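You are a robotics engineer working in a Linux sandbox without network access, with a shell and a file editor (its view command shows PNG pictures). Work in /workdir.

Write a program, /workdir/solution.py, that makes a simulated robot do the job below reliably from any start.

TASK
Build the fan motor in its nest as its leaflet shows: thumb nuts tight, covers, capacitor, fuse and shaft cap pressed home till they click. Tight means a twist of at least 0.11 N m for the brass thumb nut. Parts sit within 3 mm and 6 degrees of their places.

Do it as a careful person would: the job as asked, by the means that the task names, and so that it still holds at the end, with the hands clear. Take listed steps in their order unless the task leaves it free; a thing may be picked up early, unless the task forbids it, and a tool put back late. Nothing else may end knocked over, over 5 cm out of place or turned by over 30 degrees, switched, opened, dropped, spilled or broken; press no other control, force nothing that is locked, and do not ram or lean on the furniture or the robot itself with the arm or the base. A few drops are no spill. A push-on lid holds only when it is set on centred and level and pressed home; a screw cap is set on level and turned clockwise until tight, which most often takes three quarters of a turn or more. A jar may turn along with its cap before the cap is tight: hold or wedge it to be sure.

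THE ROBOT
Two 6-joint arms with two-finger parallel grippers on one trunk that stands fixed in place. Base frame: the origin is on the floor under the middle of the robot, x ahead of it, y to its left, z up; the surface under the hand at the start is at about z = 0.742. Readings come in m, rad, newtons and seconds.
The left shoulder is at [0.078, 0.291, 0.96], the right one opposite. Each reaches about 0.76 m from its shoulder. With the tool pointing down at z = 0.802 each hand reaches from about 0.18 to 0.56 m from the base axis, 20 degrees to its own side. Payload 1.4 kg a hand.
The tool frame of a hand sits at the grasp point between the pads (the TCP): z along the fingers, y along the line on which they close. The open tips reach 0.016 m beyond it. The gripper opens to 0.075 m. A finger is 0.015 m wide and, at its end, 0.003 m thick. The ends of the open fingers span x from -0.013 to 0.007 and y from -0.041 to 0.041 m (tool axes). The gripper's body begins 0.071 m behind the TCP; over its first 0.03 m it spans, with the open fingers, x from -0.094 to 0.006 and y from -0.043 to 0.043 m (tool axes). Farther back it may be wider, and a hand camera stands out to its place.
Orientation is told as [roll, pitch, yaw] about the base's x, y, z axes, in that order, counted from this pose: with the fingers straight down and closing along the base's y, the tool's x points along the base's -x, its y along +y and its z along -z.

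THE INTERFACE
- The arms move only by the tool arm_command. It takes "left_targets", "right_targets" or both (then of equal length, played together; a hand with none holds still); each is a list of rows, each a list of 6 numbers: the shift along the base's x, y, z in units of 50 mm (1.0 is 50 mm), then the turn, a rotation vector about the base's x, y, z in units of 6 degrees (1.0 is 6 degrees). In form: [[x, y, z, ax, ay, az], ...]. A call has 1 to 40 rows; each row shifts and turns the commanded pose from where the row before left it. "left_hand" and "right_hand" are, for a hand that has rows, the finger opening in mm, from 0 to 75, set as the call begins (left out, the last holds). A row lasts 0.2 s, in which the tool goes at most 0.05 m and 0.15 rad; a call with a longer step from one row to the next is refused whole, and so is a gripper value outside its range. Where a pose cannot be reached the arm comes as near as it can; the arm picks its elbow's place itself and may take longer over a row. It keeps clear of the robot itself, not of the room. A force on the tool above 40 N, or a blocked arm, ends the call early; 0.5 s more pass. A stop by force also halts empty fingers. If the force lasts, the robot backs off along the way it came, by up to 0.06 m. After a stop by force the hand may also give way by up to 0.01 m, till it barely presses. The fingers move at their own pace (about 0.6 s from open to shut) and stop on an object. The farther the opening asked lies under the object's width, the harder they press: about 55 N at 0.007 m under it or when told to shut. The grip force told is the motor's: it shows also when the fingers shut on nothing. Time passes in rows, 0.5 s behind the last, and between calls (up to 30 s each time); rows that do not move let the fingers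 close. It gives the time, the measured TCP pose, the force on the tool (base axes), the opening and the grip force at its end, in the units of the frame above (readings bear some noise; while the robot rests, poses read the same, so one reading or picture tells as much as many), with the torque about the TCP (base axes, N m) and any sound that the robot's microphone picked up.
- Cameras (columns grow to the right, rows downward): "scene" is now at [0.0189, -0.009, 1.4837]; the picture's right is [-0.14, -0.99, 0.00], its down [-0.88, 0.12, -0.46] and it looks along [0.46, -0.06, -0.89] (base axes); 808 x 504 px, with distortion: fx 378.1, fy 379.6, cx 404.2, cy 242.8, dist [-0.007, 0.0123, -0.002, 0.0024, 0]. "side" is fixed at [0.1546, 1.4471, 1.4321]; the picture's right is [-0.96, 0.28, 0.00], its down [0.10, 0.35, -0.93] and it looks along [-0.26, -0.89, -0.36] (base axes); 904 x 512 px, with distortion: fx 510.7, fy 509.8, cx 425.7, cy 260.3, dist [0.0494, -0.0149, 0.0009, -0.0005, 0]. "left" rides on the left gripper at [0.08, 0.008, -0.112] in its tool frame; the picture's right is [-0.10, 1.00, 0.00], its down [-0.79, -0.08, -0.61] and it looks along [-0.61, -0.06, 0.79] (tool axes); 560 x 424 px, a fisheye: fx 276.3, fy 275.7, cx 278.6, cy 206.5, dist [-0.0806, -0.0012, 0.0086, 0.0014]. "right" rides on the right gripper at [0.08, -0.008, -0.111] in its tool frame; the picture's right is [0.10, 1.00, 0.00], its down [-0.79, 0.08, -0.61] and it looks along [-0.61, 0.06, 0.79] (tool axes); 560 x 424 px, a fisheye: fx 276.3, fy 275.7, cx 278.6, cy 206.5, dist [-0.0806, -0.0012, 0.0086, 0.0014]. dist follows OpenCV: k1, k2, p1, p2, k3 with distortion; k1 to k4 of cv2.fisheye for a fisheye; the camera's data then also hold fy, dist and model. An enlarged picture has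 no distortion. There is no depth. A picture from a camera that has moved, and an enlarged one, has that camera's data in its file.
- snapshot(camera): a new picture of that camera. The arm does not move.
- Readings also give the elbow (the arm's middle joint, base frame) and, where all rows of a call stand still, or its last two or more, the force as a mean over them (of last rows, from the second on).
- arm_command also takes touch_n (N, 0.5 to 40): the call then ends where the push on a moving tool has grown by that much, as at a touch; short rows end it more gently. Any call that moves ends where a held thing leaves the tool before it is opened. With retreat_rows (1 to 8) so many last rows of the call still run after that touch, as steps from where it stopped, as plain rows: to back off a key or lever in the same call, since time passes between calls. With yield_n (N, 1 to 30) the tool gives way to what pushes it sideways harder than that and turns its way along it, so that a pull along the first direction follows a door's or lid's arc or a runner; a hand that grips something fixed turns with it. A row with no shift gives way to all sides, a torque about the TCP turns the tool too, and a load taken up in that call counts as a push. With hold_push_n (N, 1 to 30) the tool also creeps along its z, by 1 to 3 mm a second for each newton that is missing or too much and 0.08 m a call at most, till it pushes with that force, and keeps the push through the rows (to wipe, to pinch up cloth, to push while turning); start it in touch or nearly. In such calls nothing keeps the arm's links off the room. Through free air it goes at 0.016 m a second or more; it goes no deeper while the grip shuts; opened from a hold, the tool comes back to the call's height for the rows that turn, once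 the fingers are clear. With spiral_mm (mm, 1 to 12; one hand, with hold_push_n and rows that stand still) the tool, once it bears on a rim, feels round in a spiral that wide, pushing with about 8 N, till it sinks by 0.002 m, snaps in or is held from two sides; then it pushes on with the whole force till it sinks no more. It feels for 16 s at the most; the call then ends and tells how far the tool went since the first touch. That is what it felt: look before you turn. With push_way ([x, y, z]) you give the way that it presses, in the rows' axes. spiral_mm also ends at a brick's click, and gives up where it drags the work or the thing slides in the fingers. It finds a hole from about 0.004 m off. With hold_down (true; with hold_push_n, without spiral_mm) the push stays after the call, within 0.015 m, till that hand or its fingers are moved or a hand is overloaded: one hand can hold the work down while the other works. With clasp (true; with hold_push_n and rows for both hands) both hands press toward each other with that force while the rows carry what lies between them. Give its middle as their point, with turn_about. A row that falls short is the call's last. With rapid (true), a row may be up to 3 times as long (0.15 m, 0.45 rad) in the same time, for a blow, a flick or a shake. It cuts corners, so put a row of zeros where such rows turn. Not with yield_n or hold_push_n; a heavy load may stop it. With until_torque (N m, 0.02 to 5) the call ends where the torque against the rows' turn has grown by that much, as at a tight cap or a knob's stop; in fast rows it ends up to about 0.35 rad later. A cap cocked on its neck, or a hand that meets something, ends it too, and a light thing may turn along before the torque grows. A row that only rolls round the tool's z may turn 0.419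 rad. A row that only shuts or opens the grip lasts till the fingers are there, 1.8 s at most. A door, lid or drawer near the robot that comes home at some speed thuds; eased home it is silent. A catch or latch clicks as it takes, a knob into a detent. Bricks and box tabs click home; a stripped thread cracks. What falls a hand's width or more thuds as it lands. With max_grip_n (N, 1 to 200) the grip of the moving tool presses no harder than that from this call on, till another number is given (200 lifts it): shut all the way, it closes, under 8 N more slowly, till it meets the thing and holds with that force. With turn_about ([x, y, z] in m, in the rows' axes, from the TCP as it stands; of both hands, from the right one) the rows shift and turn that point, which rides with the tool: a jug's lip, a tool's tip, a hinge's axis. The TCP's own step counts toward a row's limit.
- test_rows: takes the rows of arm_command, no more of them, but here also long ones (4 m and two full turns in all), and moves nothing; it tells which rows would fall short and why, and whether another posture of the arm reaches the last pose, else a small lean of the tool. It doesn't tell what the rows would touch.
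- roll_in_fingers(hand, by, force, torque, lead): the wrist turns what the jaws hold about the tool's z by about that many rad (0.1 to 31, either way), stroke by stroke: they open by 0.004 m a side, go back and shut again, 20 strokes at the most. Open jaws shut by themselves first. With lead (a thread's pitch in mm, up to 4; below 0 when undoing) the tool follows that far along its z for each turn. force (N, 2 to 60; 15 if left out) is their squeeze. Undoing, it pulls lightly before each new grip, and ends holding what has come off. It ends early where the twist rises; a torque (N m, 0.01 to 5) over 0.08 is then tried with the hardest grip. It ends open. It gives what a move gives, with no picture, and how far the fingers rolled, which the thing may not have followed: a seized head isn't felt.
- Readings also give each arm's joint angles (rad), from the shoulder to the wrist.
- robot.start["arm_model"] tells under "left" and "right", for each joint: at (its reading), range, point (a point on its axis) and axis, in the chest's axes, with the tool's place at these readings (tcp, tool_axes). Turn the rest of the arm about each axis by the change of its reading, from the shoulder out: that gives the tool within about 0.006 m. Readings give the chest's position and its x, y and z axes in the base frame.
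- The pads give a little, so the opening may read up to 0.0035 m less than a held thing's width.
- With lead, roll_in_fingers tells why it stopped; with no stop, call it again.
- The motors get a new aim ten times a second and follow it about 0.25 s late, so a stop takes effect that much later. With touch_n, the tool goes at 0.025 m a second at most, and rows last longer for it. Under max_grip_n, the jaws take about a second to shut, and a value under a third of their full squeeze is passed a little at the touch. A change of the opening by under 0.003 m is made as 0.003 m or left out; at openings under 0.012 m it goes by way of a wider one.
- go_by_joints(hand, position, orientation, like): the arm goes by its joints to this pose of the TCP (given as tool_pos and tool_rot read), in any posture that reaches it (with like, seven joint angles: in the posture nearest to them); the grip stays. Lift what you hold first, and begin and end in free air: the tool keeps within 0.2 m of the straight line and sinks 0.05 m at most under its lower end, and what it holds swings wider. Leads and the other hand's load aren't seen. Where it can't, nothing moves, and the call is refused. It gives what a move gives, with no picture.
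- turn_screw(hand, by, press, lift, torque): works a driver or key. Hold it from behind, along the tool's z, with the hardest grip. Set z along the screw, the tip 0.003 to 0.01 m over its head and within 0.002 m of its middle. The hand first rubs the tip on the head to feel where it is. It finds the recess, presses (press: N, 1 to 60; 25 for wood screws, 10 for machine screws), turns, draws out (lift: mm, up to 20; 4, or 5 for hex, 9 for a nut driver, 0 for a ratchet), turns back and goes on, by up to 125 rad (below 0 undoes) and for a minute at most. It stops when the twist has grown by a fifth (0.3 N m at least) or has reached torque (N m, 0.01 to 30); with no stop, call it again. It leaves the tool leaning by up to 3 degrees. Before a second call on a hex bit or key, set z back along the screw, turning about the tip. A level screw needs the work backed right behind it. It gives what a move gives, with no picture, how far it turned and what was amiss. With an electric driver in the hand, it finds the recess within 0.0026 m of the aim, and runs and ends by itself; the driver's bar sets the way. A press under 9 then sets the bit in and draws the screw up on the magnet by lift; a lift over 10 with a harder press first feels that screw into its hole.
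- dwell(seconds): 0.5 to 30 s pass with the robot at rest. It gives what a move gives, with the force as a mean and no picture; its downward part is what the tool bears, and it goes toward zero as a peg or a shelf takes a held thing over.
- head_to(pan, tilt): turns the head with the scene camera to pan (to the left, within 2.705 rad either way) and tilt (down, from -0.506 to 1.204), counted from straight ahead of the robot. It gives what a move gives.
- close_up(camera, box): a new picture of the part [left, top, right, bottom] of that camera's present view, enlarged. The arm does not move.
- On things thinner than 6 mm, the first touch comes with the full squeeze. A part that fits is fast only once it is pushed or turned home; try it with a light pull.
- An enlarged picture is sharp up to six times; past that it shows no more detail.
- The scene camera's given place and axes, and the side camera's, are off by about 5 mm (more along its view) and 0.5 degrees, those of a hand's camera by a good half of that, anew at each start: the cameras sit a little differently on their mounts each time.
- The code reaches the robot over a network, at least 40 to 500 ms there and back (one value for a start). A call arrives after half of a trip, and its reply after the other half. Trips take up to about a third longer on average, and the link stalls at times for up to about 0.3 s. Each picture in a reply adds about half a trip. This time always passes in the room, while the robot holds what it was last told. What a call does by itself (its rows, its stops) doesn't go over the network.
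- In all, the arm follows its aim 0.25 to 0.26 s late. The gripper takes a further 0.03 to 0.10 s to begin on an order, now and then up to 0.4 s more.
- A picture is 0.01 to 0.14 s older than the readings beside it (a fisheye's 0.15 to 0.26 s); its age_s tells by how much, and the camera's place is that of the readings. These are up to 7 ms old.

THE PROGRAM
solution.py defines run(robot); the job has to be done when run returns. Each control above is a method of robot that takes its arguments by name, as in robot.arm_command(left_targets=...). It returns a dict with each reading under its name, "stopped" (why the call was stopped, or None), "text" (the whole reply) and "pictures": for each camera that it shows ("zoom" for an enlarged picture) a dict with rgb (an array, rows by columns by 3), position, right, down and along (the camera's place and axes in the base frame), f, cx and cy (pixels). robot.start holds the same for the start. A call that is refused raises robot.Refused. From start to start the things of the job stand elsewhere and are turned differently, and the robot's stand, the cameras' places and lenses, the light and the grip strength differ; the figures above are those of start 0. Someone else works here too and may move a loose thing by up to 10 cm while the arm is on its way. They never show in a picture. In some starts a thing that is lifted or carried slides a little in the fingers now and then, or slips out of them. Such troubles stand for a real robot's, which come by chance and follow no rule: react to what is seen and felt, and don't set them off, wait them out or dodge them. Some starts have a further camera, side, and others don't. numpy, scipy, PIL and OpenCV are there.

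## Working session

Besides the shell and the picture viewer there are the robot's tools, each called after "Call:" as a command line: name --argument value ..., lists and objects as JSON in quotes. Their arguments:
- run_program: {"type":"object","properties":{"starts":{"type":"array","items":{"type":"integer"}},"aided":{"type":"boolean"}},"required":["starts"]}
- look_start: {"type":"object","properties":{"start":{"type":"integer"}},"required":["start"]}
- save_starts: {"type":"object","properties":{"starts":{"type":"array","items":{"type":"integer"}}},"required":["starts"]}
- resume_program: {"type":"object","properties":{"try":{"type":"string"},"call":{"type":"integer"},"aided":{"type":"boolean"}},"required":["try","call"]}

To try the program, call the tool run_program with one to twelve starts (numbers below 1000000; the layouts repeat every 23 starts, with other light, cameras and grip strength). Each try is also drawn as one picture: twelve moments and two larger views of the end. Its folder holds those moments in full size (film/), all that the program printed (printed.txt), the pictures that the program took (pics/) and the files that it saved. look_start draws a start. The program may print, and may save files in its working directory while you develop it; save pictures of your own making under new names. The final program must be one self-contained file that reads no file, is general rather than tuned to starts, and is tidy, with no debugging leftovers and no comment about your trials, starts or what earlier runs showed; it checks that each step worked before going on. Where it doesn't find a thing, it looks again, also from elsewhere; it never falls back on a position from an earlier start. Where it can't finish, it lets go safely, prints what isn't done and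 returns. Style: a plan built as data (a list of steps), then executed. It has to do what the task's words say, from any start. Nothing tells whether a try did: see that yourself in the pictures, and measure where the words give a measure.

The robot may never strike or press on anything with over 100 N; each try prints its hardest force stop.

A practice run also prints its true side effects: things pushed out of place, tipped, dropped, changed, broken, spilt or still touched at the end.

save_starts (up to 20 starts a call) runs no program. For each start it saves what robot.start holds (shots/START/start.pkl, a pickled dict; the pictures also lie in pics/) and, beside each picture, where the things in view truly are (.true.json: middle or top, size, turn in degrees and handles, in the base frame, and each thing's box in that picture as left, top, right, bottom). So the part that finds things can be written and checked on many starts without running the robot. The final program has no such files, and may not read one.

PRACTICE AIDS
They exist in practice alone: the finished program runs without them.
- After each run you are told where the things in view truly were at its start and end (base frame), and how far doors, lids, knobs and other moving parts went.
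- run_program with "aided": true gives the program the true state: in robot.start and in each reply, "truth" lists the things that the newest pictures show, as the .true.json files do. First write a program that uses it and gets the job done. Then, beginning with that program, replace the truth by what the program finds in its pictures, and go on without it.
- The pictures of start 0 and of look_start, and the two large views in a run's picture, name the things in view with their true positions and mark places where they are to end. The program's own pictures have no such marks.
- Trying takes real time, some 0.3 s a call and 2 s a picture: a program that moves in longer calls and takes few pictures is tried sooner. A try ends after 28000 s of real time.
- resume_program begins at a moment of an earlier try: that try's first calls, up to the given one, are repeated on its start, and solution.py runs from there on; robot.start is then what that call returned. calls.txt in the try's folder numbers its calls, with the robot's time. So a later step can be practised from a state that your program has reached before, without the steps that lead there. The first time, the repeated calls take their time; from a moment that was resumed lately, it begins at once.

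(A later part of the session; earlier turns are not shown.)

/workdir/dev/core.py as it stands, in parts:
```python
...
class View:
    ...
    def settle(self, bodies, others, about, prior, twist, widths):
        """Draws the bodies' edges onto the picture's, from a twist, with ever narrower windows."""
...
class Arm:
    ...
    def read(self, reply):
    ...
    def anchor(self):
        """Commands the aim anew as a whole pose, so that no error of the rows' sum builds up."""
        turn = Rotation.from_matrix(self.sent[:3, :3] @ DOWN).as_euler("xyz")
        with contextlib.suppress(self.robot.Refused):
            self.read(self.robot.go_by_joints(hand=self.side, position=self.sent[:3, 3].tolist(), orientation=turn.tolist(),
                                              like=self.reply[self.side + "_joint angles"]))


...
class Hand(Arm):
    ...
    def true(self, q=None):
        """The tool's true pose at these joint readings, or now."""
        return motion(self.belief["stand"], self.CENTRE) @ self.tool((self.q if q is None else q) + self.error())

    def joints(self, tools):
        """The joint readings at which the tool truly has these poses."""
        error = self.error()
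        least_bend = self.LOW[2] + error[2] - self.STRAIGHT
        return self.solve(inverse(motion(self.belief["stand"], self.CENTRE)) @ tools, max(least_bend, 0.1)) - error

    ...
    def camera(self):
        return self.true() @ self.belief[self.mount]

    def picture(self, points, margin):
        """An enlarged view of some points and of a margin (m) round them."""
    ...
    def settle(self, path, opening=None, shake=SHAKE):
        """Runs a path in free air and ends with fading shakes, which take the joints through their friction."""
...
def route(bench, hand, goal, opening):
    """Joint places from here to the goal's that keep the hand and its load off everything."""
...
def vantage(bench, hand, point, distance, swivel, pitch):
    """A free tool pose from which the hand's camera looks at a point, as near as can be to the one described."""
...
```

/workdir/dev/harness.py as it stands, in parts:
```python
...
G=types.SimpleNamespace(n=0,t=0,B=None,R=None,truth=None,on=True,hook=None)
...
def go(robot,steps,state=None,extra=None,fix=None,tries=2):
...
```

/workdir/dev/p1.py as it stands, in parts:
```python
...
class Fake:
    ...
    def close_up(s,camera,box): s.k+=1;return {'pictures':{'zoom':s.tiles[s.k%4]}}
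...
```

View /workdir/runs/043_start157/film.png

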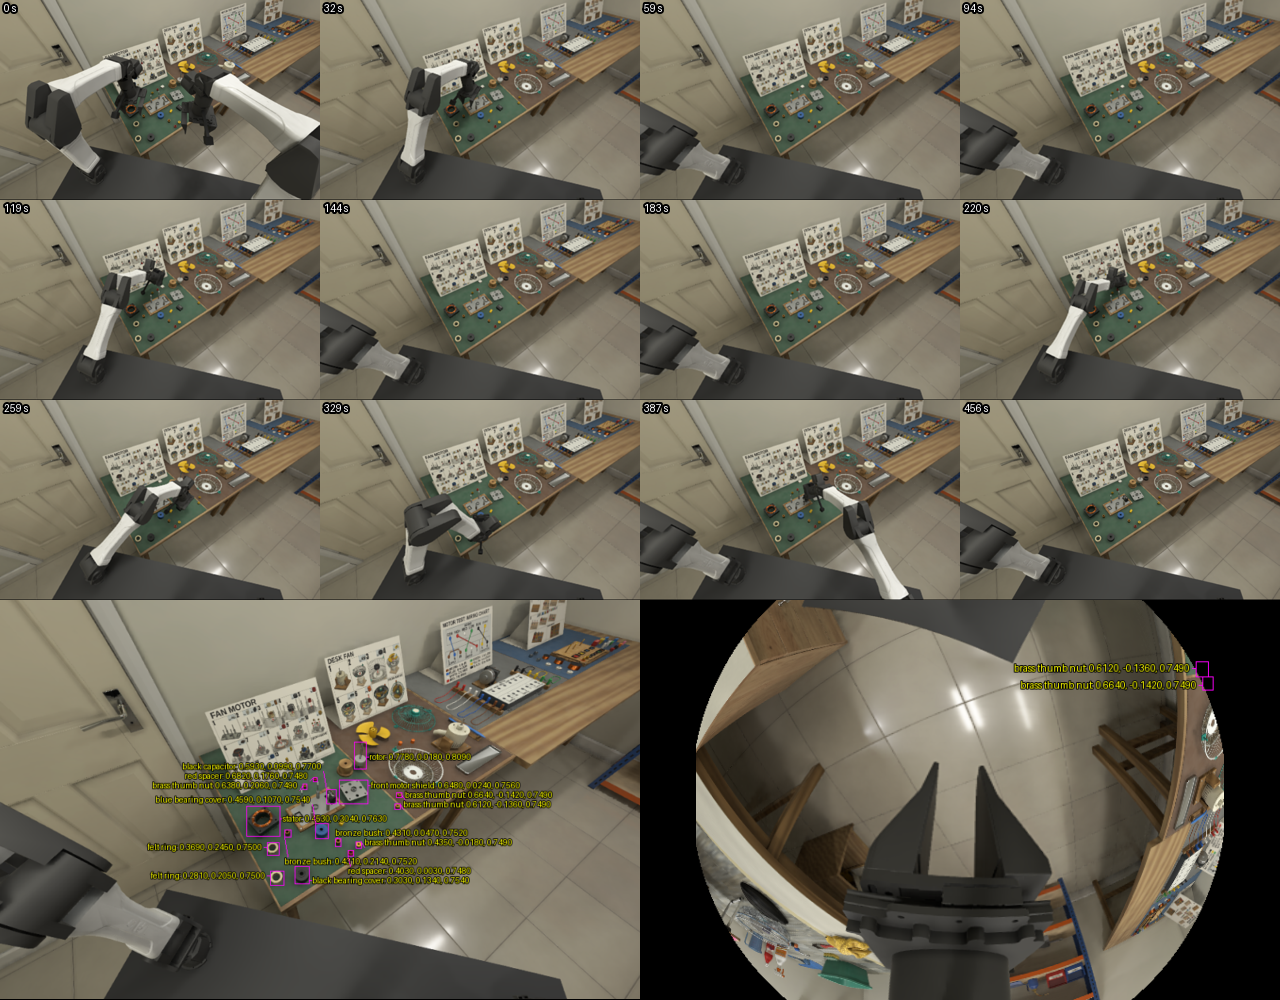

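View /workdir/pics/a.png

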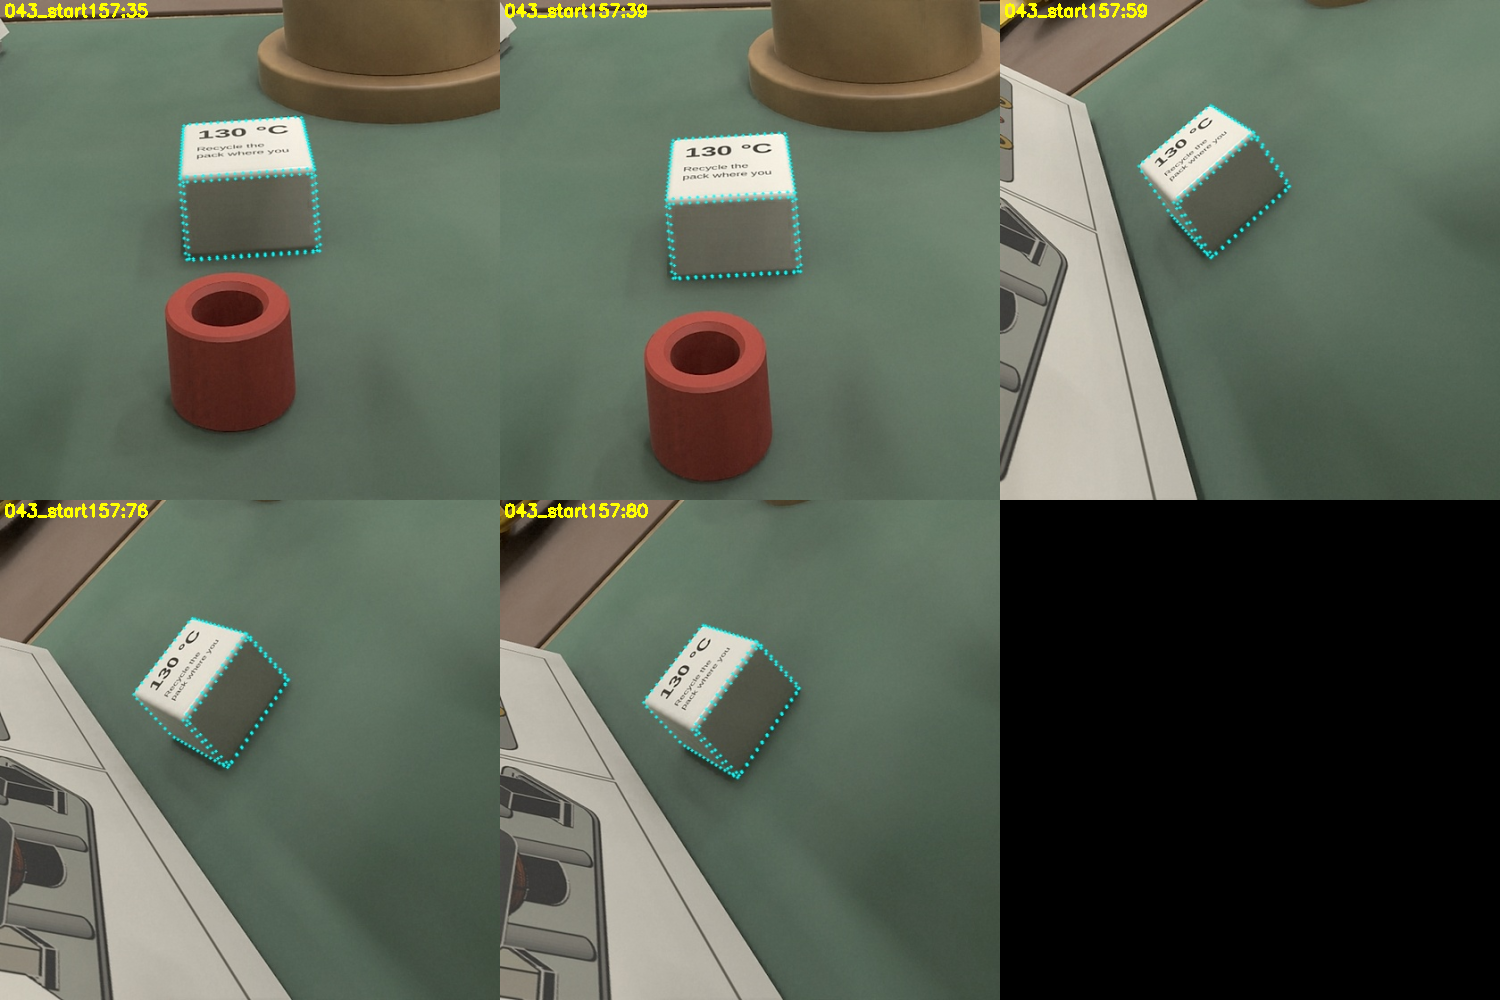

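```bash
cd /workdir; sed -n 1,175p src/20_models.py; ls shots | tr '\n' ' '; grep -n -i "fuse" shots/19/pics/*scene*.true.json | head -3
```

```text
# ---------------------------------------------------------------- the things of the job

STANDING, LYING, UPSIDE_DOWN, ON_EDGE = range(4)
ATTITUDES = np.eye(3), spin(1, np.pi / 2), spin(0, np.pi), spin(0, np.pi / 2)


@dataclass
class Mark:
    """Pairs of close places on a face (mm), some of which differ in brightness by over `level` if its sign is 1, and none if it is -1."""
    pairs: np.ndarray
    normal: np.ndarray
    sign: int
    level: float


@dataclass(eq=False)
class Kind:
    """A sort of thing. Its z is up when it is built in, from its foot; sizes are in mm."""
    solids: list
    colours: tuple          # dark and bright end of each of its colours, in balanced light
    holds: tuple = ()       # how far down, as heights over its foot, the fingertips may reach; the best first
    jaws: tuple = (0, 0)    # its width there along x and y
    turns: int = 0          # how many turns about z leave it the same; 0 if it is round
    reversible: bool = False
    stands: bool = True     # whether it is likely to be found standing
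    lies: bool = False
    marks: tuple = ()       # what tells its ends apart
    squash: float = 99.0    # how far under its width the fingers are sent
    thumb: tuple = ()       # the opening with which the fingertips press on it, and at what height
    weight: float = 0.0     # N

    def __post_init__(self):
        self.corners = np.vstack([solid.corners for solid in self.solids])
        self.height = self.corners[:, 2].max()
        self.middle = UP * self.height / 2
        self.radius = np.linalg.norm(self.corners - self.middle, axis=1).max()
        self.skin = np.vstack([solid.skin() for solid in self.solids if np.ptp(solid.z) > MM])
        self.bulk = max(self.solids, key=lambda solid: solid.half.prod())
        self.square = abs(self.height / 2 - self.bulk.half[1]) < 2 * MM
        self.attitudes = [STANDING, LYING] + [UPSIDE_DOWN] * (not self.reversible and not self.marks) + [ON_EDGE] * (self.turns == 2 and not self.square)

    def attitude(self, T):
        """How it rests at a pose, as far as its outline shows."""
        if abs(T[2, 2]) > 0.7 or abs(T[2, 1]) > 0.7 and self.turns == 2 and self.square:
            return UPSIDE_DOWN if T[2, 2] < 0 and UPSIDE_DOWN in self.attitudes else STANDING
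        return ON_EDGE if abs(T[2, 1]) > 0.7 and ON_EDGE in self.attitudes else LYING

    def turned_over(self, T, angle=np.pi):
        return T @ motion(np.r_[0, 0, 0, angle, 0, 0], self.middle)

    def resting(self, place, yaw, attitude):
        """Its pose on the table with its bulk over a place; if it lies, with its top toward `yaw`."""
        turn = spin(2, yaw) @ ATTITUDES[attitude]
        height = -((self.corners - self.bulk.middle) @ turn[2]).min()
        return pose(np.r_[place[:2], TABLE_Z + height] - turn @ self.bulk.middle, turn)


def four(x, y):
    return [(x, y), (-x, y), (-x, -y), (x, -y)]


def label(x, y, z, *bands):
    """Marks for a box: large print on its top, bands with and without print on its broad faces, and none elsewhere."""
    def patch(normal, sign, xs, ys, zs, lag=(0, 0.6, 0)):
        grid = np.array(list(itertools.product(xs, ys, zs)))
        return Mark(np.array([grid - lag, grid + lag]), np.array(normal), sign, 0.08)

    across, deep = np.linspace(-0.65 * y, 0.65 * y, 21), np.linspace(-0.3 * x, 0.3 * x, 6)
    return (patch(UP, 1, deep, across, [z]), patch(-UP, -1, deep, across, [0]),
            *(patch((0, side, 0), -1, deep, [side * y], np.linspace(0.2 * z, 0.8 * z, 21), (0, 0, 0.6)) for side in (1, -1)),
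            *(patch((side, 0, 0), sign, [side * x], across, np.linspace(low, high, 6)) for side in (1, -1) for sign, low, high in bands))


def mouth(radius, step, height):
    """Marks for a cap: the edge of a hole in its foot and a step round its top, and neither at the other end."""
    ring = spin(2, np.arange(48) * np.pi / 24)[:, :, 0]
    ends = [Mark(np.array([ring * 3, ring * 5.3]) + UP * z, -sign * UP, sign, 0.3) for z, sign in ((0, 1), (height, -1))]
    return (*ends, *(Mark(np.array([[radius * way + UP * (z + up + lag) for way in arc for up in np.linspace(-0.7, 0.7, 8)] for lag in (-0.3, 0.3)]),
                          arc[3], sign, 0.025) for arc in np.split(ring, 8) for z, sign in ((step, 1), (height - step, -1))))


def cover(colour):
    return Kind([Prism(21.2, (0, 20.5), bore=19, bevel=0.4, shows="tbs"),
                 Prism(21.2, (20.5, 22.5), bore=5.1, bevel=0.4, mouth=0.8, shows="tT"),
                 Prism(11.5, (22, 25), bore=8.8, bevel=0.4, mouth=0.8, shows="tT")],
                (colour,), holds=(10, 14, 17), jaws=(42.4, 42.4), thumb=(31, 22.5))


POSTS = four(31.5, 31.5)
MAT = (77, 94, 76)
GREEN = ((48, 59, 47), (92, 112, 91))
BROWN = ((66, 48, 40), (128, 94, 78))
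WOOD = ((105, 70, 38), (200, 146, 92))
STEEL = ((115, 110, 102), (215, 210, 204))
PAPER = ((160, 152, 132), (240, 232, 210))
BLACK = ((20, 21, 19), (82, 78, 75))

NEST = Kind([Prism((92.5, 52.4), (0, 9.6), 0.3), Prism((79.9, 39.8), (9.6, 13), 8, shows="t"),
             Prism(10.6, (12.6, 23.1), bore=8.55, bevel=0.4, mouth=0.8, shows="tsT"),
             Prism((12.4, 22.5), (13, 17), 0.3, bore=(9.5, 19.6), at=(66, 0), shows="tbTBo"),
             Prism((10.45, 14.5), (13, 17), 0.3, bore=(7.55, 11.6), at=(-66, 0), shows="tbTBo"),
             *(Prism(6, (13, 49.85), at=at) for at in POSTS),
             *(Prism(2.32, (49.8, 88), at=at, shows="s") for at in POSTS),
             *(Prism(2.5, (88, 100), at=at, bevel=0.8, shows="tso") for at in POSTS),
             *(Prism(2.8, (12.4, 15.1), at=at, shows="t") for at in four(86.2, 46.2)),
             *(Prism((16.8, 6.4), (9.6, 12.4), 0.3, at=at, shows="") for at in four(75.7, 46.2)),
             *(Prism((6.2, 10.7), (9.6, 12.4), 0.3, at=at, shows="") for at in four(86.3, 29.1))],
            (WOOD, STEEL), turns=1)

KINDS = {
    "stator": Kind([Prism(40, (12, 30), 8.2, bore=23.5), Prism(34.8, (0, 12), bore=26, shows=""),
                    Prism(34.8, (30, 41.5), bore=26, bevel=3, shows="to"),
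                    *(Prism(3, (29.9, 30), at=at, shows="t") for at in POSTS)],
                   (((100, 50, 20), (215, 125, 62)), BLACK), holds=(32,), jaws=(69.6, 69.6), turns=4, weight=5.6),
    "shield": Kind([Prism(40, (15.8, 18.8), 8.2, bore=4.8, shows="tb"),
                    Prism(10.55, (18.4, 28.7), bore=8.55, bevel=0.4, mouth=0.8, shows="tsT"),
                    *(Prism(6, (0, 15.8), at=at, bore=2.9, shows="bs") for at in POSTS),
                    *(Prism(2.85, (18.7, 18.8), at=at, shows="t") for at in POSTS),
                    *(Prism(5.2, (18.7, 18.8), at=at, shows="t") for at in ((29, 0), (0, 29), (-29, 0), (0, -29)))],
                   (STEEL,), holds=(20.3,), jaws=(21.1, 21.1), turns=4, weight=0.7),
    "rotor": Kind([Prism(4, (0, 33.3), bevel=1.2, shows="bs"), Prism(22.5, (33.3, 55.6), bevel=1.55, shows="tbso"),
                   Prism(21, (33.3, 55.6), shows="tb"), Prism(4, (54.4, 135), bevel=1.2, shows="ts")],
                  (STEEL,), holds=(68, 90, 112, 14), jaws=(8, 8), lies=True, weight=2.6),
    "blue cover": cover(((25, 42, 62), (88, 118, 168))),
    "black cover": cover(BLACK),
    "felt ring": Kind([Prism(18, (0, 16), bore=11.2, bevel=0.3)], (((115, 106, 82), (228, 210, 168)),),
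                      holds=(8, 11), jaws=(36, 36), reversible=True, squash=3.5, thumb=(27, 16)),
    "capacitor": Kind([Prism((9, 19), (0, 30), 0.9, bevel=0.9)], (BLACK, ((70, 66, 62), (118, 110, 102))), holds=(12,), jaws=(18, 38), turns=2, thumb=(0, 30),
                      stands=False, lies=True, marks=label(9, 19, 30, (1, 19, 25), (-1, 2.5, 6))),
    "fuse": Kind([Prism((7, 11), (0, 24), 0.6, bevel=0.6)], (((125, 120, 108), (240, 232, 218)),),
                 holds=(9,), jaws=(14, 22), turns=2, thumb=(0, 24), stands=False, lies=True, marks=label(7, 11, 24, (1, 15.5, 19.5), (-1, 13.1, 13.9), (-1, 2.5, 5.5))),
    "shaft cap": Kind([Prism(7.5, (0, 20.1), bevel=0.4, shows="tbso"), Prism(7.2, (20.1, 21.7), shows="to"),
                       Prism(4.8, (21.7, 23.3), shows="")], (((112, 88, 14), (232, 190, 54)),),
                      holds=(6,), jaws=(15, 15), thumb=(0, 23.3), stands=False, lies=True, marks=mouth(7.4, 20, 23.3)),
    "spacer": Kind([Prism(8, (0, 12), bore=4.5, bevel=0.4, mouth=0.8, shows="tbsT")], (((55, 16, 12), (175, 76, 65)),),
                   holds=(3.5, 5.5), jaws=(16, 16), thumb=(10, 12), reversible=True),
    "nut": Kind([Prism(8.7, (3.7, 14), bore=2.9, mouth=0.8, shows="tbT"), Prism(8.97, (4.5, 13.2), bore=8, shows="s"),
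                 Prism(6.4, (0, 3.7), bore=2.9, shows="bs")],
                (((52, 43, 12), (235, 200, 95)),), holds=(4,), jaws=(18, 18)),
    "bush": Kind([Prism(8, (0, 20), bore=4.5, bevel=0.4, mouth=0.8, shows="tbsT")], (((42, 27, 8), (215, 158, 90)),),
                 holds=(12,), jaws=(16, 16), thumb=(10, 20), reversible=True),
    "stand": Kind([Prism(33.4, (0, 7.8), bevel=0.5), Prism(26.1, (7.8, 44.8), bore=4.8, bevel=0.5, shows="tsT")],
                  (WOOD,), holds=(28, 35), jaws=(52.2, 52.2), turns=1, weight=0.7),
}

LEAFLET = Hull([(x, y, z) for x in (-215, 215) for y, z in ((0, 0), (160, 260), (165, 0))])
LEAFLET_FACE = np.array([(x, 0.615 * z, z) for x in np.arange(-0.215, 0.22, 0.012) for z in np.arange(0, 0.265, 0.012)])
SHELF = Hull(list(itertools.product((-110, 168), (-435, 435), (800, 863))))
SHELF_EDGE = np.array([(x, y, z) for y in np.arange(-0.435, 0.44, 0.015) for x, z in (
    *((0.168, z) for z in np.linspace(0.8, 0.863, 5)), *((x, 0.863) for x in np.arange(0.033, 0.16, 0.015)))])

FINGER = [(6.5, 0, 16), (-5.5, 0, 16), (6.5, 3, 16), (-5.5, 3, 16), (-19, 0, 0), (-19, 7, 0), (7, 7, 0), (7, 0, -70),
          (7, 29, -70), (7, 27, -48), (-64, 0, -42), (-64, 26, -42), (-90, 0, -65), (-90, 29, -65)]
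FINGERTIPS = np.array([(6.5, 0, 16), (-5.5, 0, 16)]) * MM
PAD = np.array([-1, 0, 10]) * MM
SIGHT = np.array([-0.55, 0, 0.83])
OPEN_FINGERS = [Wire([(x, side * (37.5 + y), z) for x, y, z in line]) for side in (1, -1) for line in (
    [(6.3, 0, 15.6), (-4.5, 0, 15.5), (-12.2, 0, 7.5), (-18.9, 0, -0.6), (-31.8, 0, -20.7), (-45, 0, -40.8)],
    [(7.8, 1.8, 13.6), (7.8, 3, 7.6), (7.9, 4.2, -0.4)])]
HAND_BODY = [Hull(list(itertools.product(*box))) for box in (
    ((-95, 8), (-46, 46), (-64, -102)), ((-80, -8), (-36, 36), (-100, -270)),
    ((0, 80), (-14, 14), (-117, -131)))]
HAND_BODY.append(Hull(np.array(list(itertools.product((-12, 12), (-20, 20), (-12, 12)))) @ spin(1, 38 * DEG) + (87, 0, -121.5)))
VIEW_CONE = Hull([(80 + x, y, -112) for x, y in four(6, 12)] + [(36 + x, y, -44) for x, y in four(10, 14)])


@functools.lru_cache(None)
def fingers(opening_mm):
    return [Hull([(x, side * (y + opening_mm / 2), z) for x, y, z in FINGER]) for side in (1, -1)]


def gripper(opening):
    return fingers(round(opening / MM)) + HAND_BODY
0 1 10 11 12 13 14 15 16 17 18 19 2 3 4 5 6 7 8 9 
```

```bash
cd /workdir; cat dev/harness.py; cat dev/st1.py; sed -n 40,50p runs/043_start157/calls.txt | cut -c1-200; cat runs/043_start157/nudge.txt | head -20
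```

```text
"""dev harness: logging, overlays, state pickles"""
import sys,os,pickle,io,types,traceback,time
sys.path.insert(0,'/workdir/dev')
import numpy as np,cv2
np.set_printoptions(precision=1,suppress=True,linewidth=200)
C=types.ModuleType('core');sys.modules['core']=C
_src=open('/workdir/dev/core.py').read();open('core_used.py','w').write(_src);exec(compile(_src,os.path.abspath('core_used.py'),'exec'),C.__dict__)
from core import *
G=types.SimpleNamespace(n=0,t=0,B=None,R=None,truth=None,on=True,hook=None)
LOG=open('log.txt','w',buffering=1)
def log(*a): print(G.n,'%.0fs'%G.t,*a,file=LOG)
class Proxy:
    def __init__(s,r): s._r=r;s.start=r.start;s.Refused=r.Refused
    def __getattr__(s,k):
        f=getattr(s._r,k)
        def g(**kw):
            G.n+=1;r=f(**kw);G.t=r.get('time_s',G.t);G.last=r
            if r.get('truth'):G.truth=r['truth']
            if r.get('stopped'):log('STOPPED',r['stopped'])
            for line in r.get('text','').split('\n'):
                if line and not line.startswith(('left','right','chest','head pan','time_s','stopped','stops so far')) and k!='close_up':log('TEXT',line[:260])
            return r
        return g
class P(pickle.Pickler):
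    def persistent_id(s,o):
        if isinstance(o,Proxy):return 'robot'
        if isinstance(o,C.Kind):return next(k for k,v in {**KINDS,'nest':NEST}.items() if v is o)
        if isinstance(o,C.View):return 'none'
class U(pickle.Unpickler):
    def persistent_load(s,k): return G.R if k=='robot' else None if k=='none' else {**KINDS,'nest':NEST}[k]
def save(tag,*st):
    with open(f'state_{tag}_{G.n}.pkl','wb') as f:P(f).dump((G.n,G.B,st))
def load(path):
    G.n,G.B,st=U(open(path,'rb')).load()
    for t in G.B.things:
        if t.strain is None:t.strain=np.eye(4)
    for h in G.B.hands:h.__dict__.setdefault('sounds','');h.__dict__.setdefault('most_grip',200)
    G.B.__dict__.setdefault('frame',(808,504));G.B.__dict__.setdefault('shunned',[])
    return st
def rel(T):
    N=G.B.pose(G.B.nest);L=inverse(N)@T;p=L[:3,3]/MM;p[2]=(T[2,3]-TABLE_Z)/MM
    return 'at %s tilt %s yaw %.1f'%(p,np.degrees(L[:2,2]),np.degrees(np.arctan2(L[1,0],L[0,0])))
def held(h): return next((t for t in G.B.things if t.holder is h),None) if G.B else None
def wrapm(cls,name,after=None,before=None):
    f=getattr(cls,name)
    def g(*a,**k):
        x=before(*a,**k) if before else None
        r=f(*a,**k)
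        if after:after(r,x,*a,**k)
        return r
    setattr(cls,name,g)
def a_send(r,x,h,aims,*a,**k):
    if G.B is None or G.B.nest.lost:return
    t=held(h);who=[f.name for f in traceback.extract_stack()[:-2] if f.name not in('g','move','send','feel')][-2:]
    log(' ',h.side[0],'.'.join(who),len(aims),rel(G.B.pose(t)) if t else 'tcp %s'%(h.true()[:3,3]/MM),'F',h.wrench[:3],'w%.1f g%.0f'%(h.width/MM,h.squeeze),'Tz%.2f'%h.wrench[5] if 'stroke' in who else '')
wrapm(C.Hand,'send',a_send)
NL=open('nudge.txt','w',buffering=1)
def a_nudge(r,x,h,point,shift): print(*np.round(np.r_[x[0]*1e3,(x[1]-x[0])*1e3,(h.aim-x[0])*1e3,(h.q-x[0])*1e3,h.bias(h.q)*1e3,shift*1e3,(carry(h.true(),point)-carry(h.true(x[0]),point))*1e3,h.wrench[2]],2),file=NL)
wrapm(C.Hand,'nudge',a_nudge,lambda h,*a:(h.q,h.aim))
def a_fit(r,x,*a,**k): G.fit=r
wrapm(C.View,'fit',a_fit)
def a_study(r,x,B,h,V,t,*a,**k):
    f=G.fit;tw=twist_of(f.motion,f.about)
    log('   see',t.name,'ok' if r else 'NO','sup %.2f n%d'%(f.support,f.count),'d',tw[:3]/MM,tw[3:]/DEG,rel(B.pose(t)) if t is not B.nest else '')
    if not hasattr(V,'im'):V.im=(255*(V.rgb/255.)**.75).astype(np.uint8);pickle.dump((dict(rgb=None,f=V.f,cx=V.centre[0],cy=V.centre[1]),V.camera,h.true(),h.width,t.name,x),open(f'v_{G.n}.pkl','wb'));cv2.imwrite(f'raw_{G.n}.png',V.rgb[...,::-1])
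    cam=V.camera;V.camera=h.camera()
    Pt,_=V.edges(B.bodies(B.group(t)),B.in_the_way(h,V,t),8)
    for u in V.project(Pt):cv2.circle(V.im,tuple(int(round(x*16)) for x in u),18,((255,0,255) if t.holder else (0,255,255)) if r else (255,0,0),-1,cv2.LINE_AA,4)
    V.camera=cam;cv2.imwrite(f'look_{G.n}.jpg',V.im[::-1,::-1,::-1])
wrapm(C.Bench,'study',a_study,lambda B,h,V,t,*a,**k:B.pose(t))
def a_plan(p,x,B,t,*a,**k):
    pit=lambda T:np.arctan2(-T[2,0],-T[2,2])/DEG
    log('PLAN',t.name,p and '%s pitch %.0f>%.0f final %s cost %.1f open %.0f goal %s'%(p.hand.side,pit(B.pose(t)@p.grasp),pit(p.tool),p.final,p.cost,p.opening/MM,rel(p.goal)))
wrapm(C,'plan_carry',a_plan);wrapm(C,'plan_held',a_plan);wrapm(C,'plan_aside',a_plan);wrapm(C,'plan_rough',a_plan)
wrapm(C.Bench,'read_marks',lambda r,x,B,h,t:t.kind.marks and log('   marks %.1f>%.1f'%(x,t.sure),'FLIP'*(not r)),lambda B,h,t:t.sure)
C.print=lambda *a:log('PRINT',*a)
wrapm(C.Bench,'recognise',lambda r,x,B,h,t:r or log('OTHERWISE',t.name,rel(B.pose(t))))
def a_over(S,x,B):
    G.S=S;cv2.imwrite(f'over_{G.n}.png',S.view.rgb[...,::-1])
wrapm(C.Bench,'overview',a_over)
def a_survey(r,x,B,*a,**k):
    G.B=B;log('SURVEY lost',[t.name for t in B.things if t.lost])
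    V=G.S.view;im=V.rgb.copy()
    for u in V.project(V.edges(B.bodies(B.present()),(),4)[0]):cv2.circle(im,tuple(int(round(x*16)) for x in u),10,(255,0,255),-1,cv2.LINE_AA,4)
    cv2.imwrite(f'survey_{G.n}.jpg',im[...,::-1]);G.S=None
wrapm(C.Bench,'survey',a_survey)
wrapm(C.Bench,'aim_camera',lambda r,x,B,h:log('mount',r,'%.2f'%G.fit.support,twist_of(G.fit.motion,G.fit.about)*1e3))
def a_anchor(r,x,h):
    if G.B and not G.B.nest.lost:print(G.n,h.side[0],'refused'*(x[2] is h.reply),(h.reading-x[0])[:3,3]*1e3,'trim',h.trim*1e3,'dt %.1f'%(G.t-x[1]),file=AL)
AL=open('anchor.txt','w',buffering=1);wrapm(C.Arm,'anchor',a_anchor,lambda h:(h.reading,G.t,h.reply))
def a_cal(r,x,B,h): log('offsets',h.side,h.error()*1e3,'trim',h.trim*1e3)
wrapm(C,'calibrate',a_cal)
wrapm(C,'turn_nut',lambda r,x,h,st,se,sw,an:log('TWIST %.3f sweep %.0f lean %.0f asked %.1f turns'%(r,sw/DEG,angle_between(st[:3,2],-UP)/DEG,an/6.28)))
wrapm(C,'fetch',lambda r,x,*a,**k:save('f%02d'%G.k,*r))
def go(robot,steps,state=None,extra=None,fix=None,tries=2):
    C.TRIES=tries
    G.R=Proxy(robot);k=-1;skip=None
    try:
        if state:
            import glob
            st=load(sorted(glob.glob(f'/workdir/runs/{state[0]}*/state_*_{state[1]}.pkl'))[-1])
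            if st:
                f=C.fetch
                def once(*a,**kw): C.fetch=f;return st
                C.fetch=once
            if fix:fix(G.B)
        else: G.B=C.Bench(G.R,[s.part for s in PLAN if isinstance(s,Place)])
        for k in steps:
            G.k=k
            if k==skip:continue
            if C.fetch.__name__!='once':save('s%02d'%k)
            log('==== STEP',k,PLAN[k]);open('mem.txt','a').write('%d cpu %.0f peak %.0f\n'%(k,time.process_time(),__import__('resource').getrusage(0).ru_maxrss/1024))
            if not C.perform(G.B,PLAN[k]):
                print('GAVE UP at',k,PLAN[k],'call',G.n)
                if k not in(3,4,5,6,15,21,23,25,27,33,34):break
                skip=k+1 if k in(3,5,33) else None
        save('s%02d'%(k+1))
        if extra:extra(G.B)
        else:
            with tolerated():C.clear_hands(G.B)
        print('done',G.n,'calls')
    except Exception as e:
        log(traceback.format_exc());print('FAIL at call',G.n,repr(e)[:200])
# geometry of the nut strokes at a state: python st1.py RUN STEP
import sys,glob,os,types
os.chdir('/tmp');sys.path.insert(0,'/workdir/dev')
from harness import *
import harness
G.R=None
def ld(run,k):
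    f=sorted(glob.glob(f'/workdir/runs/{run}/state_s{k:02d}_*.pkl'))[-1];load(f);return G.B
if __name__=='__main__':
  for run,k in(('038_start123',24),('038_start132',22),('038_start127',22),('038_start127',20)):
    B=ld(run,k);nut=B.last_built('nut');N=B.pose(B.nest);seat=carry(N,np.array(PLAN[k].seat)*MM)
    h,start,sweep=widest_stroke(B,nut,seat)
    print(run,'nest',N[:3,3]*1e3,'yaw %.0f'%(heading(N[:3,0])/DEG),'seat',seat*1e3,h.side,'sweep %.0f'%(sweep/DEG),'start',start[:3,3]*1e3)
    ob={t.name+str(i):B.cloud(t) for i,t in enumerate(B.placed) if t is not nut}
    for a in np.linspace(0,sweep,6):
        T=motion(np.r_[0,0,0,-UP*a],seat)@start;out=[]
        for w in(.017,.026):
            g={n:clearance(gripper(w),T,c[(np.linalg.norm((c[:,:3]-seat)[:,:2],axis=1)>4*MM)],.02) for n,c in ob.items()};g=sorted(g.items(),key=lambda x:x[1])[:2];out.append(' '.join('%s %.1f'%(n,v*1e3) for n,v in g))
        print('  %3.0f'%(a/DEG),T[:3,3]*1e3,np.round(h.joints(T),2).tolist(),' | '.join(out))
40 118.7 s arm_command
41 122.5 s arm_command
42 123.7 s arm_command
43 125.3 s arm_command
44 126.3 s arm_command
45 127.4 s arm_command
46 128.4 s arm_command
47 132.4 s arm_command
48 133.6 s arm_command
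49 134.8 s arm_command
50 137.5 s arm_command
-195.2 1380.97 -960.6 355.82 -224.38 289.16 -4.21 16.94 4.5 -10.78 5.92 -4.75 -4.21 20.75 4.5 -24.61 11.41 -4.75 -0.56 10.1 -1.92 -15.23 8.62 -0.22 -1.75 -8.78 13.08 -5.21 0.08 -0.55 1.38 0.64 -1.29 1.89 0.78 -3.75 0.0
-192.38 1411.17 -962.65 310.41 -221.81 289.35 0.79 19.45 -17.49 4.0 -10.36 9.05 0.79 26.85 -17.49 8.63 -19.2 9.05 -0.86 4.75 -7.79 2.28 -9.64 5.01 -1.75 -8.92 13.36 -5.36 0.08 -0.55 -2.63 -1.08 -5.22 -0.06 -2.07 -0.12 0.7
-193.24 1415.92 -970.44 312.69 -231.45 294.37 1.66 22.1 -9.7 6.35 -9.56 4.04 1.66 27.65 -9.7 14.91 8.2 4.04 1.89 9.85 -23.32 18.62 1.06 0.2 -1.75 -9.37 14.28 -5.82 0.08 -0.55 -2.58 1.0 -5.12 0.51 1.42 -0.08 2.4
-191.36 1425.77 -993.75 331.31 -230.39 294.57 -0.23 17.8 13.61 -3.71 7.14 3.84 -0.23 23.71 13.61 12.88 -11.85 3.84 -1.76 -2.17 6.5 -5.19 -4.34 0.46 -1.75 -9.24 14.01 -5.69 0.08 -0.55 -3.11 -0.41 -5.06 -0.66 -1.85 -0.25 2.7
-202.42 1414.14 -919.33 117.7 -150.85 794.35 4.82 20.88 -23.3 15.21 -9.96 4.77 4.82 27.74 -23.3 -28.78 8.65 4.77 -1.08 8.23 -13.28 -22.23 6.55 -0.65 -0.26 -10.33 18.95 -8.48 -0.66 0.41 1.72 0.39 -1.62 5.07 -0.54 4.46 -0.5
-203.5 1422.37 -932.62 95.47 -144.29 793.7 5.9 19.51 -10.02 -6.55 2.1 5.42 5.9 23.42 -10.02 19.72 6.53 5.42 2.37 5.91 1.48 11.59 3.36 0.97 -0.26 -10.29 18.88 -8.45 -0.66 0.41 -3.35 0.94 -6.1 -2.73 2.87 -7.09 0.5
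-201.13 1428.28 -931.14 107.06 -140.93 794.67 3.53 17.51 -11.49 8.13 3.17 4.45 3.53 -15.29 -11.49 11.67 -17.54 4.45 0.33 -2.81 -1.16 5.12 -8.86 1.67 -0.26 -10.32 18.93 -8.48 -0.66 0.41 -0.62 -1.92 0.98 -0.28 -1.27 1.54 0.3
-189.67 1492.19 -1041.06 146.18 -166.25 803.19 3.59 21.84 -7.02 16.11 -3.4 2.09 3.59 35.45 -7.02 -13.47 7.55 2.09 -0.26 10.38 -15.7 -4.01 3.36 -0.3 -0.26 -14.49 27.44 -12.82 -0.66 0.41 -2.07 0.82 -9.27 2.08 0.06 0.41 1.7
-189.92 1502.57 -1056.76 142.17 -162.88 802.88 3.84 25.07 8.67 -9.47 4.18 2.39 3.84 34.63 8.67 13.21 4.18 2.39 0.79 5.48 -7.36 0.12 -4.38 -1.56 -0.26 -14.86 28.19 -13.2 -0.66 0.41 -4.15 0.76 -9.7 0.4 -0.32 -0.64 3.9
-188.83 1353.32 -785.58 48.79 -248.5 1047.07 2.71 20.1 -22.02 15.9 -6.63 4.94 2.71 29.68 -22.02 -20.69 -12.71 4.94 0.8 13.12 -10.14 -7.65 -6.16 0.18 0.73 -7.86 5.82 -4.93 -0.47 0.39 -0.44 -1.06 -4.78 1.11 -0.71 -3.08 1.6
-188.03 1366.44 -795.72 41.14 -254.66 1047.25 1.9 16.57 -11.87 -13.04 -6.55 4.76 1.9 16.57 -11.87 14.74 -10.09 4.76 -0.25 0.58 -0.51 -1.55 -7.87 2.21 0.73 -7.86 5.83 -4.93 -0.47 0.39 -1.56 -0.34 -1.71 -0.07 -1.55 0.27 -0.3
-188.28 1367.01 -796.23 39.59 -262.53 1049.46 2.16 15.99 -11.37 16.29 -2.22 2.55 2.16 15.99 -11.37 27.6 10.58 2.55 1.41 1.5 -3.19 19.99 4.3 0.27 0.73 -7.87 5.86 -4.95 -0.47 0.39 -1.49 1.21 -1.99 -2.22 2.17 -3.67 0.5
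-176.93 1443.63 -927.67 103.03 -257.05 1055.85 2.25 15.75 -6.45 5.19 6.44 2.91 2.25 25.95 -6.45 -20.63 -16.7 2.91 -0.95 4.86 3.32 -20.49 -8.85 0.66 0.73 -8.74 7.63 -5.85 -0.47 0.39 -1.77 -1.57 -6.38 1.01 -2.43 -0.67 0.7
-177.88 1448.49 -924.35 82.54 -265.9 1056.51 3.2 21.1 -9.77 -0.14 -7.85 2.26 3.2 25.54 -9.77 18.22 7.61 2.26 0.3 2.22 -5.73 3.9 2.53 0.69 0.73 -8.79 7.74 -5.9 -0.47 0.39 -2.79 0.88 -5.72 0.44 0.63 0.18 2.3
-177.57 1450.71 -930.07 86.45 -263.38 1057.2 2.89 23.32 -4.05 14.32 5.09 1.57 2.89 27.55 -4.05 29.04 -8.5 1.57 1.0 2.8 -8.03 9.23 -4.42 0.09 0.73 -8.87 7.89 -5.98 -0.47 0.39 -3.24 0.26 -5.9 -0.2 -0.03 -0.22 3.3
-584.09 1246.04 -878.36 808.47 56.83 53.62 -1.56 18.02 -0.45 -4.23 2.71 -1.0 -1.56 21.62 -0.45 -23.22 12.73 -1.0 1.44 18.95 -12.28 2.07 5.69 -0.31 -0.39 -8.84 12.47 -8.52 1.06 1.12 1.35 0.37 -1.61 0.32 1.96 -6.98 0.4
-582.65 1264.99 -890.64 810.54 62.51 53.32 -3.0 2.68 11.83 -25.29 7.04 -0.7 -3.0 -30.39 11.83 -25.29 -8.98 -0.7 -1.1 -2.35 -6.29 -12.24 -3.46 0.36 -0.39 -8.92 12.65 -8.61 1.06 1.12 1.03 -1.6 5.34 3.76 -3.82 4.18 -0.9
-583.75 1262.64 -896.93 798.3 59.05 53.67 -1.9 -28.04 18.12 -13.05 -5.52 -1.05 -1.9 -32.16 18.12 17.23 8.77 -1.05 0.41 -5.92 -0.65 21.28 3.26 1.66 -0.39 -8.93 12.67 -8.62 1.06 1.12 -2.73 2.22 1.14 -2.81 2.81 2.1 -0.7
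-580.01 1259.68 -850.4 768.46 52.46 62.06 2.43 24.05 -8.33 -3.98 -6.13 4.49 2.43 28.71 -8.33 -27.91 -11.15 4.49 1.09 0.81 0.95 -3.75 -7.84 6.49 -0.39 -8.32 11.42 -7.98 1.06 1.12 1.09 -1.82 -1.88 0.16 -0.64 -0.51 2.3
-578.92 1260.5 -849.44 764.71 44.62 68.55 1.34 27.9 -9.29 -24.16 -3.31 -2.0 1.34 31.35 -9.29 -32.77 -7.3 -2.0 0.15 4.68 -11.04 8.34 0.08 0.2 -0.39 -8.45 11.69 -8.11 1.06 1.12 0.94 -1.17 -1.38 0.22 -0.01 0.27 2.8
```

```bash
cd /workdir; ls runs/043_start157/state*; cat dev/mk.py; ls runs/043_start157/pics | head; cat > solution.py <<'E'
import sys;sys.path.insert(0,'/workdir/dev')
from harness import *
def run(robot):
    def extra(B):
        for h in B.hands:
            h.robot=G.R;h.read(robot.start);h.aim,h.sent=h.q,h.reading
        L,R=B.hands
        sv=lambda n,p:cv2.imwrite(n+'.png',p['rgb'][...,::-1])
        sv('hand',G.R.close_up(camera='left',box=[140,70,420,350])['pictures']['zoom'])
        tip=L.true()[:3,3];cam=L.camera()[:3,3]
        print('tip',tip*1e3,'cam',cam*1e3, 'rot',L.true()[:3,:3].round(2).tolist())
        for k,(p,sw,pi) in enumerate((((tip+cam)/2,0.7,1.2),)):
            T=vantage(B,R,p,0.3,sw,pi)
            R.anchor();R.settle(route(B,R,R.joints(T),0.075),0.075)
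            V=R.picture(np.array([tip,cam]),0.03);cv2.imwrite('side%d.png'%k,V.rgb[::-1,::-1,::-1])
            print(R.camera()[:3,3]*1e3)
            V=R.picture(np.array([tip]),0.03);cv2.imwrite('tip%d.png'%k,V.rgb[::-1,::-1,::-1])
    go(robot,[],('043_start157',30),extra)
E
```

```text
runs/043_start157/state_f05_151.pkl
runs/043_start157/state_s00_0.pkl
runs/043_start157/state_s01_6.pkl
runs/043_start157/state_s02_17.pkl
runs/043_start157/state_s03_30.pkl
runs/043_start157/state_s05_98.pkl
runs/043_start157/state_s06_180.pkl
runs/043_start157/state_s07_195.pkl
# solution.py = harness with the core embedded (reads no file)
import sys
h=open('/workdir/dev/harness.py').read().replace("sys.path.insert(0,'/workdir/dev')\n","").replace("_src=open('/workdir/dev/core.py').read()","_src="+repr(open('/workdir/dev/core.py').read()))
open('/workdir/solution.py','w').write(h+"\ndef run(robot):\n    go(robot,range(len(PLAN)),tries=%s)\n"%sys.argv[1])
000_left.json
000_left.png
000_right.json
000_right.png
000_scene.json
000_scene.png
000_side.json
000_side.png
004_zoom.json
004_zoom.png
```

Call:
resume_program --try "043_start157" --call 46

```text
start 157: the program ran to its end; ended at 140 s after 6 calls; force stops 0; side effects: none; picture: runs/044_start157/film.png
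truly, at the start (base frame, m): stator middle [0.453, 0.304, 0.763], turned 54.0 degrees; rotor middle [0.778, 0.018, 0.809], turned 125.0 degrees; front motor shield middle [0.648, 0.024, 0.756], turned -55.0 degrees; bronze bush middle [0.431, 0.214, 0.752], turned -35.0 degrees; felt ring middle [0.281, 0.205, 0.75], turned 135.0 degrees; red spacer middle [0.682, 0.176, 0.748], turned -28.0 degrees; bronze bush middle [0.431, 0.047, 0.752], turned -85.0 degrees; felt ring middle [0.369, 0.245, 0.75], turned -98.0 degrees; red spacer middle [0.403, 0.003, 0.748], turned 124.0 degrees; brass thumb nut middle [0.638, 0.206, 0.749], turned -12.0 degrees; brass thumb nut middle [0.664, -0.142, 0.749], turned -113.0 degrees; brass thumb nut middle [0.612, -0.136, 0.749], turned 41.0 degrees; brass thumb nut middle [0.435, -0.018, 0.749], turned -52.0 degrees; black bearing cover middle [0.303, 0.134, 0.754], turned -169.0 degrees; blue bearing cover middle [0.459, 0.107, 0.754], turned -2.0 degrees; black capacitor middle [0.545, -0.008, 0.751], turned 151.0 degrees
truly, at the end (base frame, m): stator middle [0.453, 0.304, 0.763], turned 54.0 degrees; rotor middle [0.778, 0.018, 0.809], turned 125.0 degrees; front motor shield middle [0.648, 0.024, 0.756], turned -55.0 degrees; bronze bush middle [0.431, 0.214, 0.752], turned -35.0 degrees; felt ring middle [0.281, 0.205, 0.75], turned 135.0 degrees; red spacer middle [0.682, 0.176, 0.748], turned -28.0 degrees; bronze bush middle [0.431, 0.047, 0.752], turned -85.0 degrees; felt ring middle [0.369, 0.245, 0.75], turned -98.0 degrees; red spacer middle [0.403, 0.003, 0.748], turned 124.0 degrees; brass thumb nut middle [0.638, 0.206, 0.749], turned -12.0 degrees; brass thumb nut middle [0.664, -0.142, 0.749], turned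 -113.0 degrees; brass thumb nut middle [0.612, -0.136, 0.749], turned 41.0 degrees; brass thumb nut middle [0.435, -0.018, 0.749], turned -52.0 degrees; black bearing cover middle [0.303, 0.134, 0.754], turned -169.0 degrees; blue bearing cover middle [0.459, 0.107, 0.754], turned -2.0 degrees; black capacitor middle [0.545, -0.008, 0.751], turned 151.0 degrees
tip [720.3 148.  767.5] cam [613.1 227.1 774.5] rot [[-0.54, 0.52, 0.67], [0.32, 0.86, -0.4], [-0.78, 0.0, -0.63]]
[ 580.3 -190.   821.8]
done 36 calls
```

```bash
cd /workdir/runs/044_start157; python -c "
import cv2,numpy as np
a=[cv2.resize(cv2.imread(f),(560,560)) for f in ('hand.png','side0.png','tip0.png')];a[0]=a[0][::-1,::-1]
cv2.imwrite('/workdir/pics/a.png',(255*(np.hstack(a)/255.)**.7).astype(np.uint8))"
```

```text
(no output)
```

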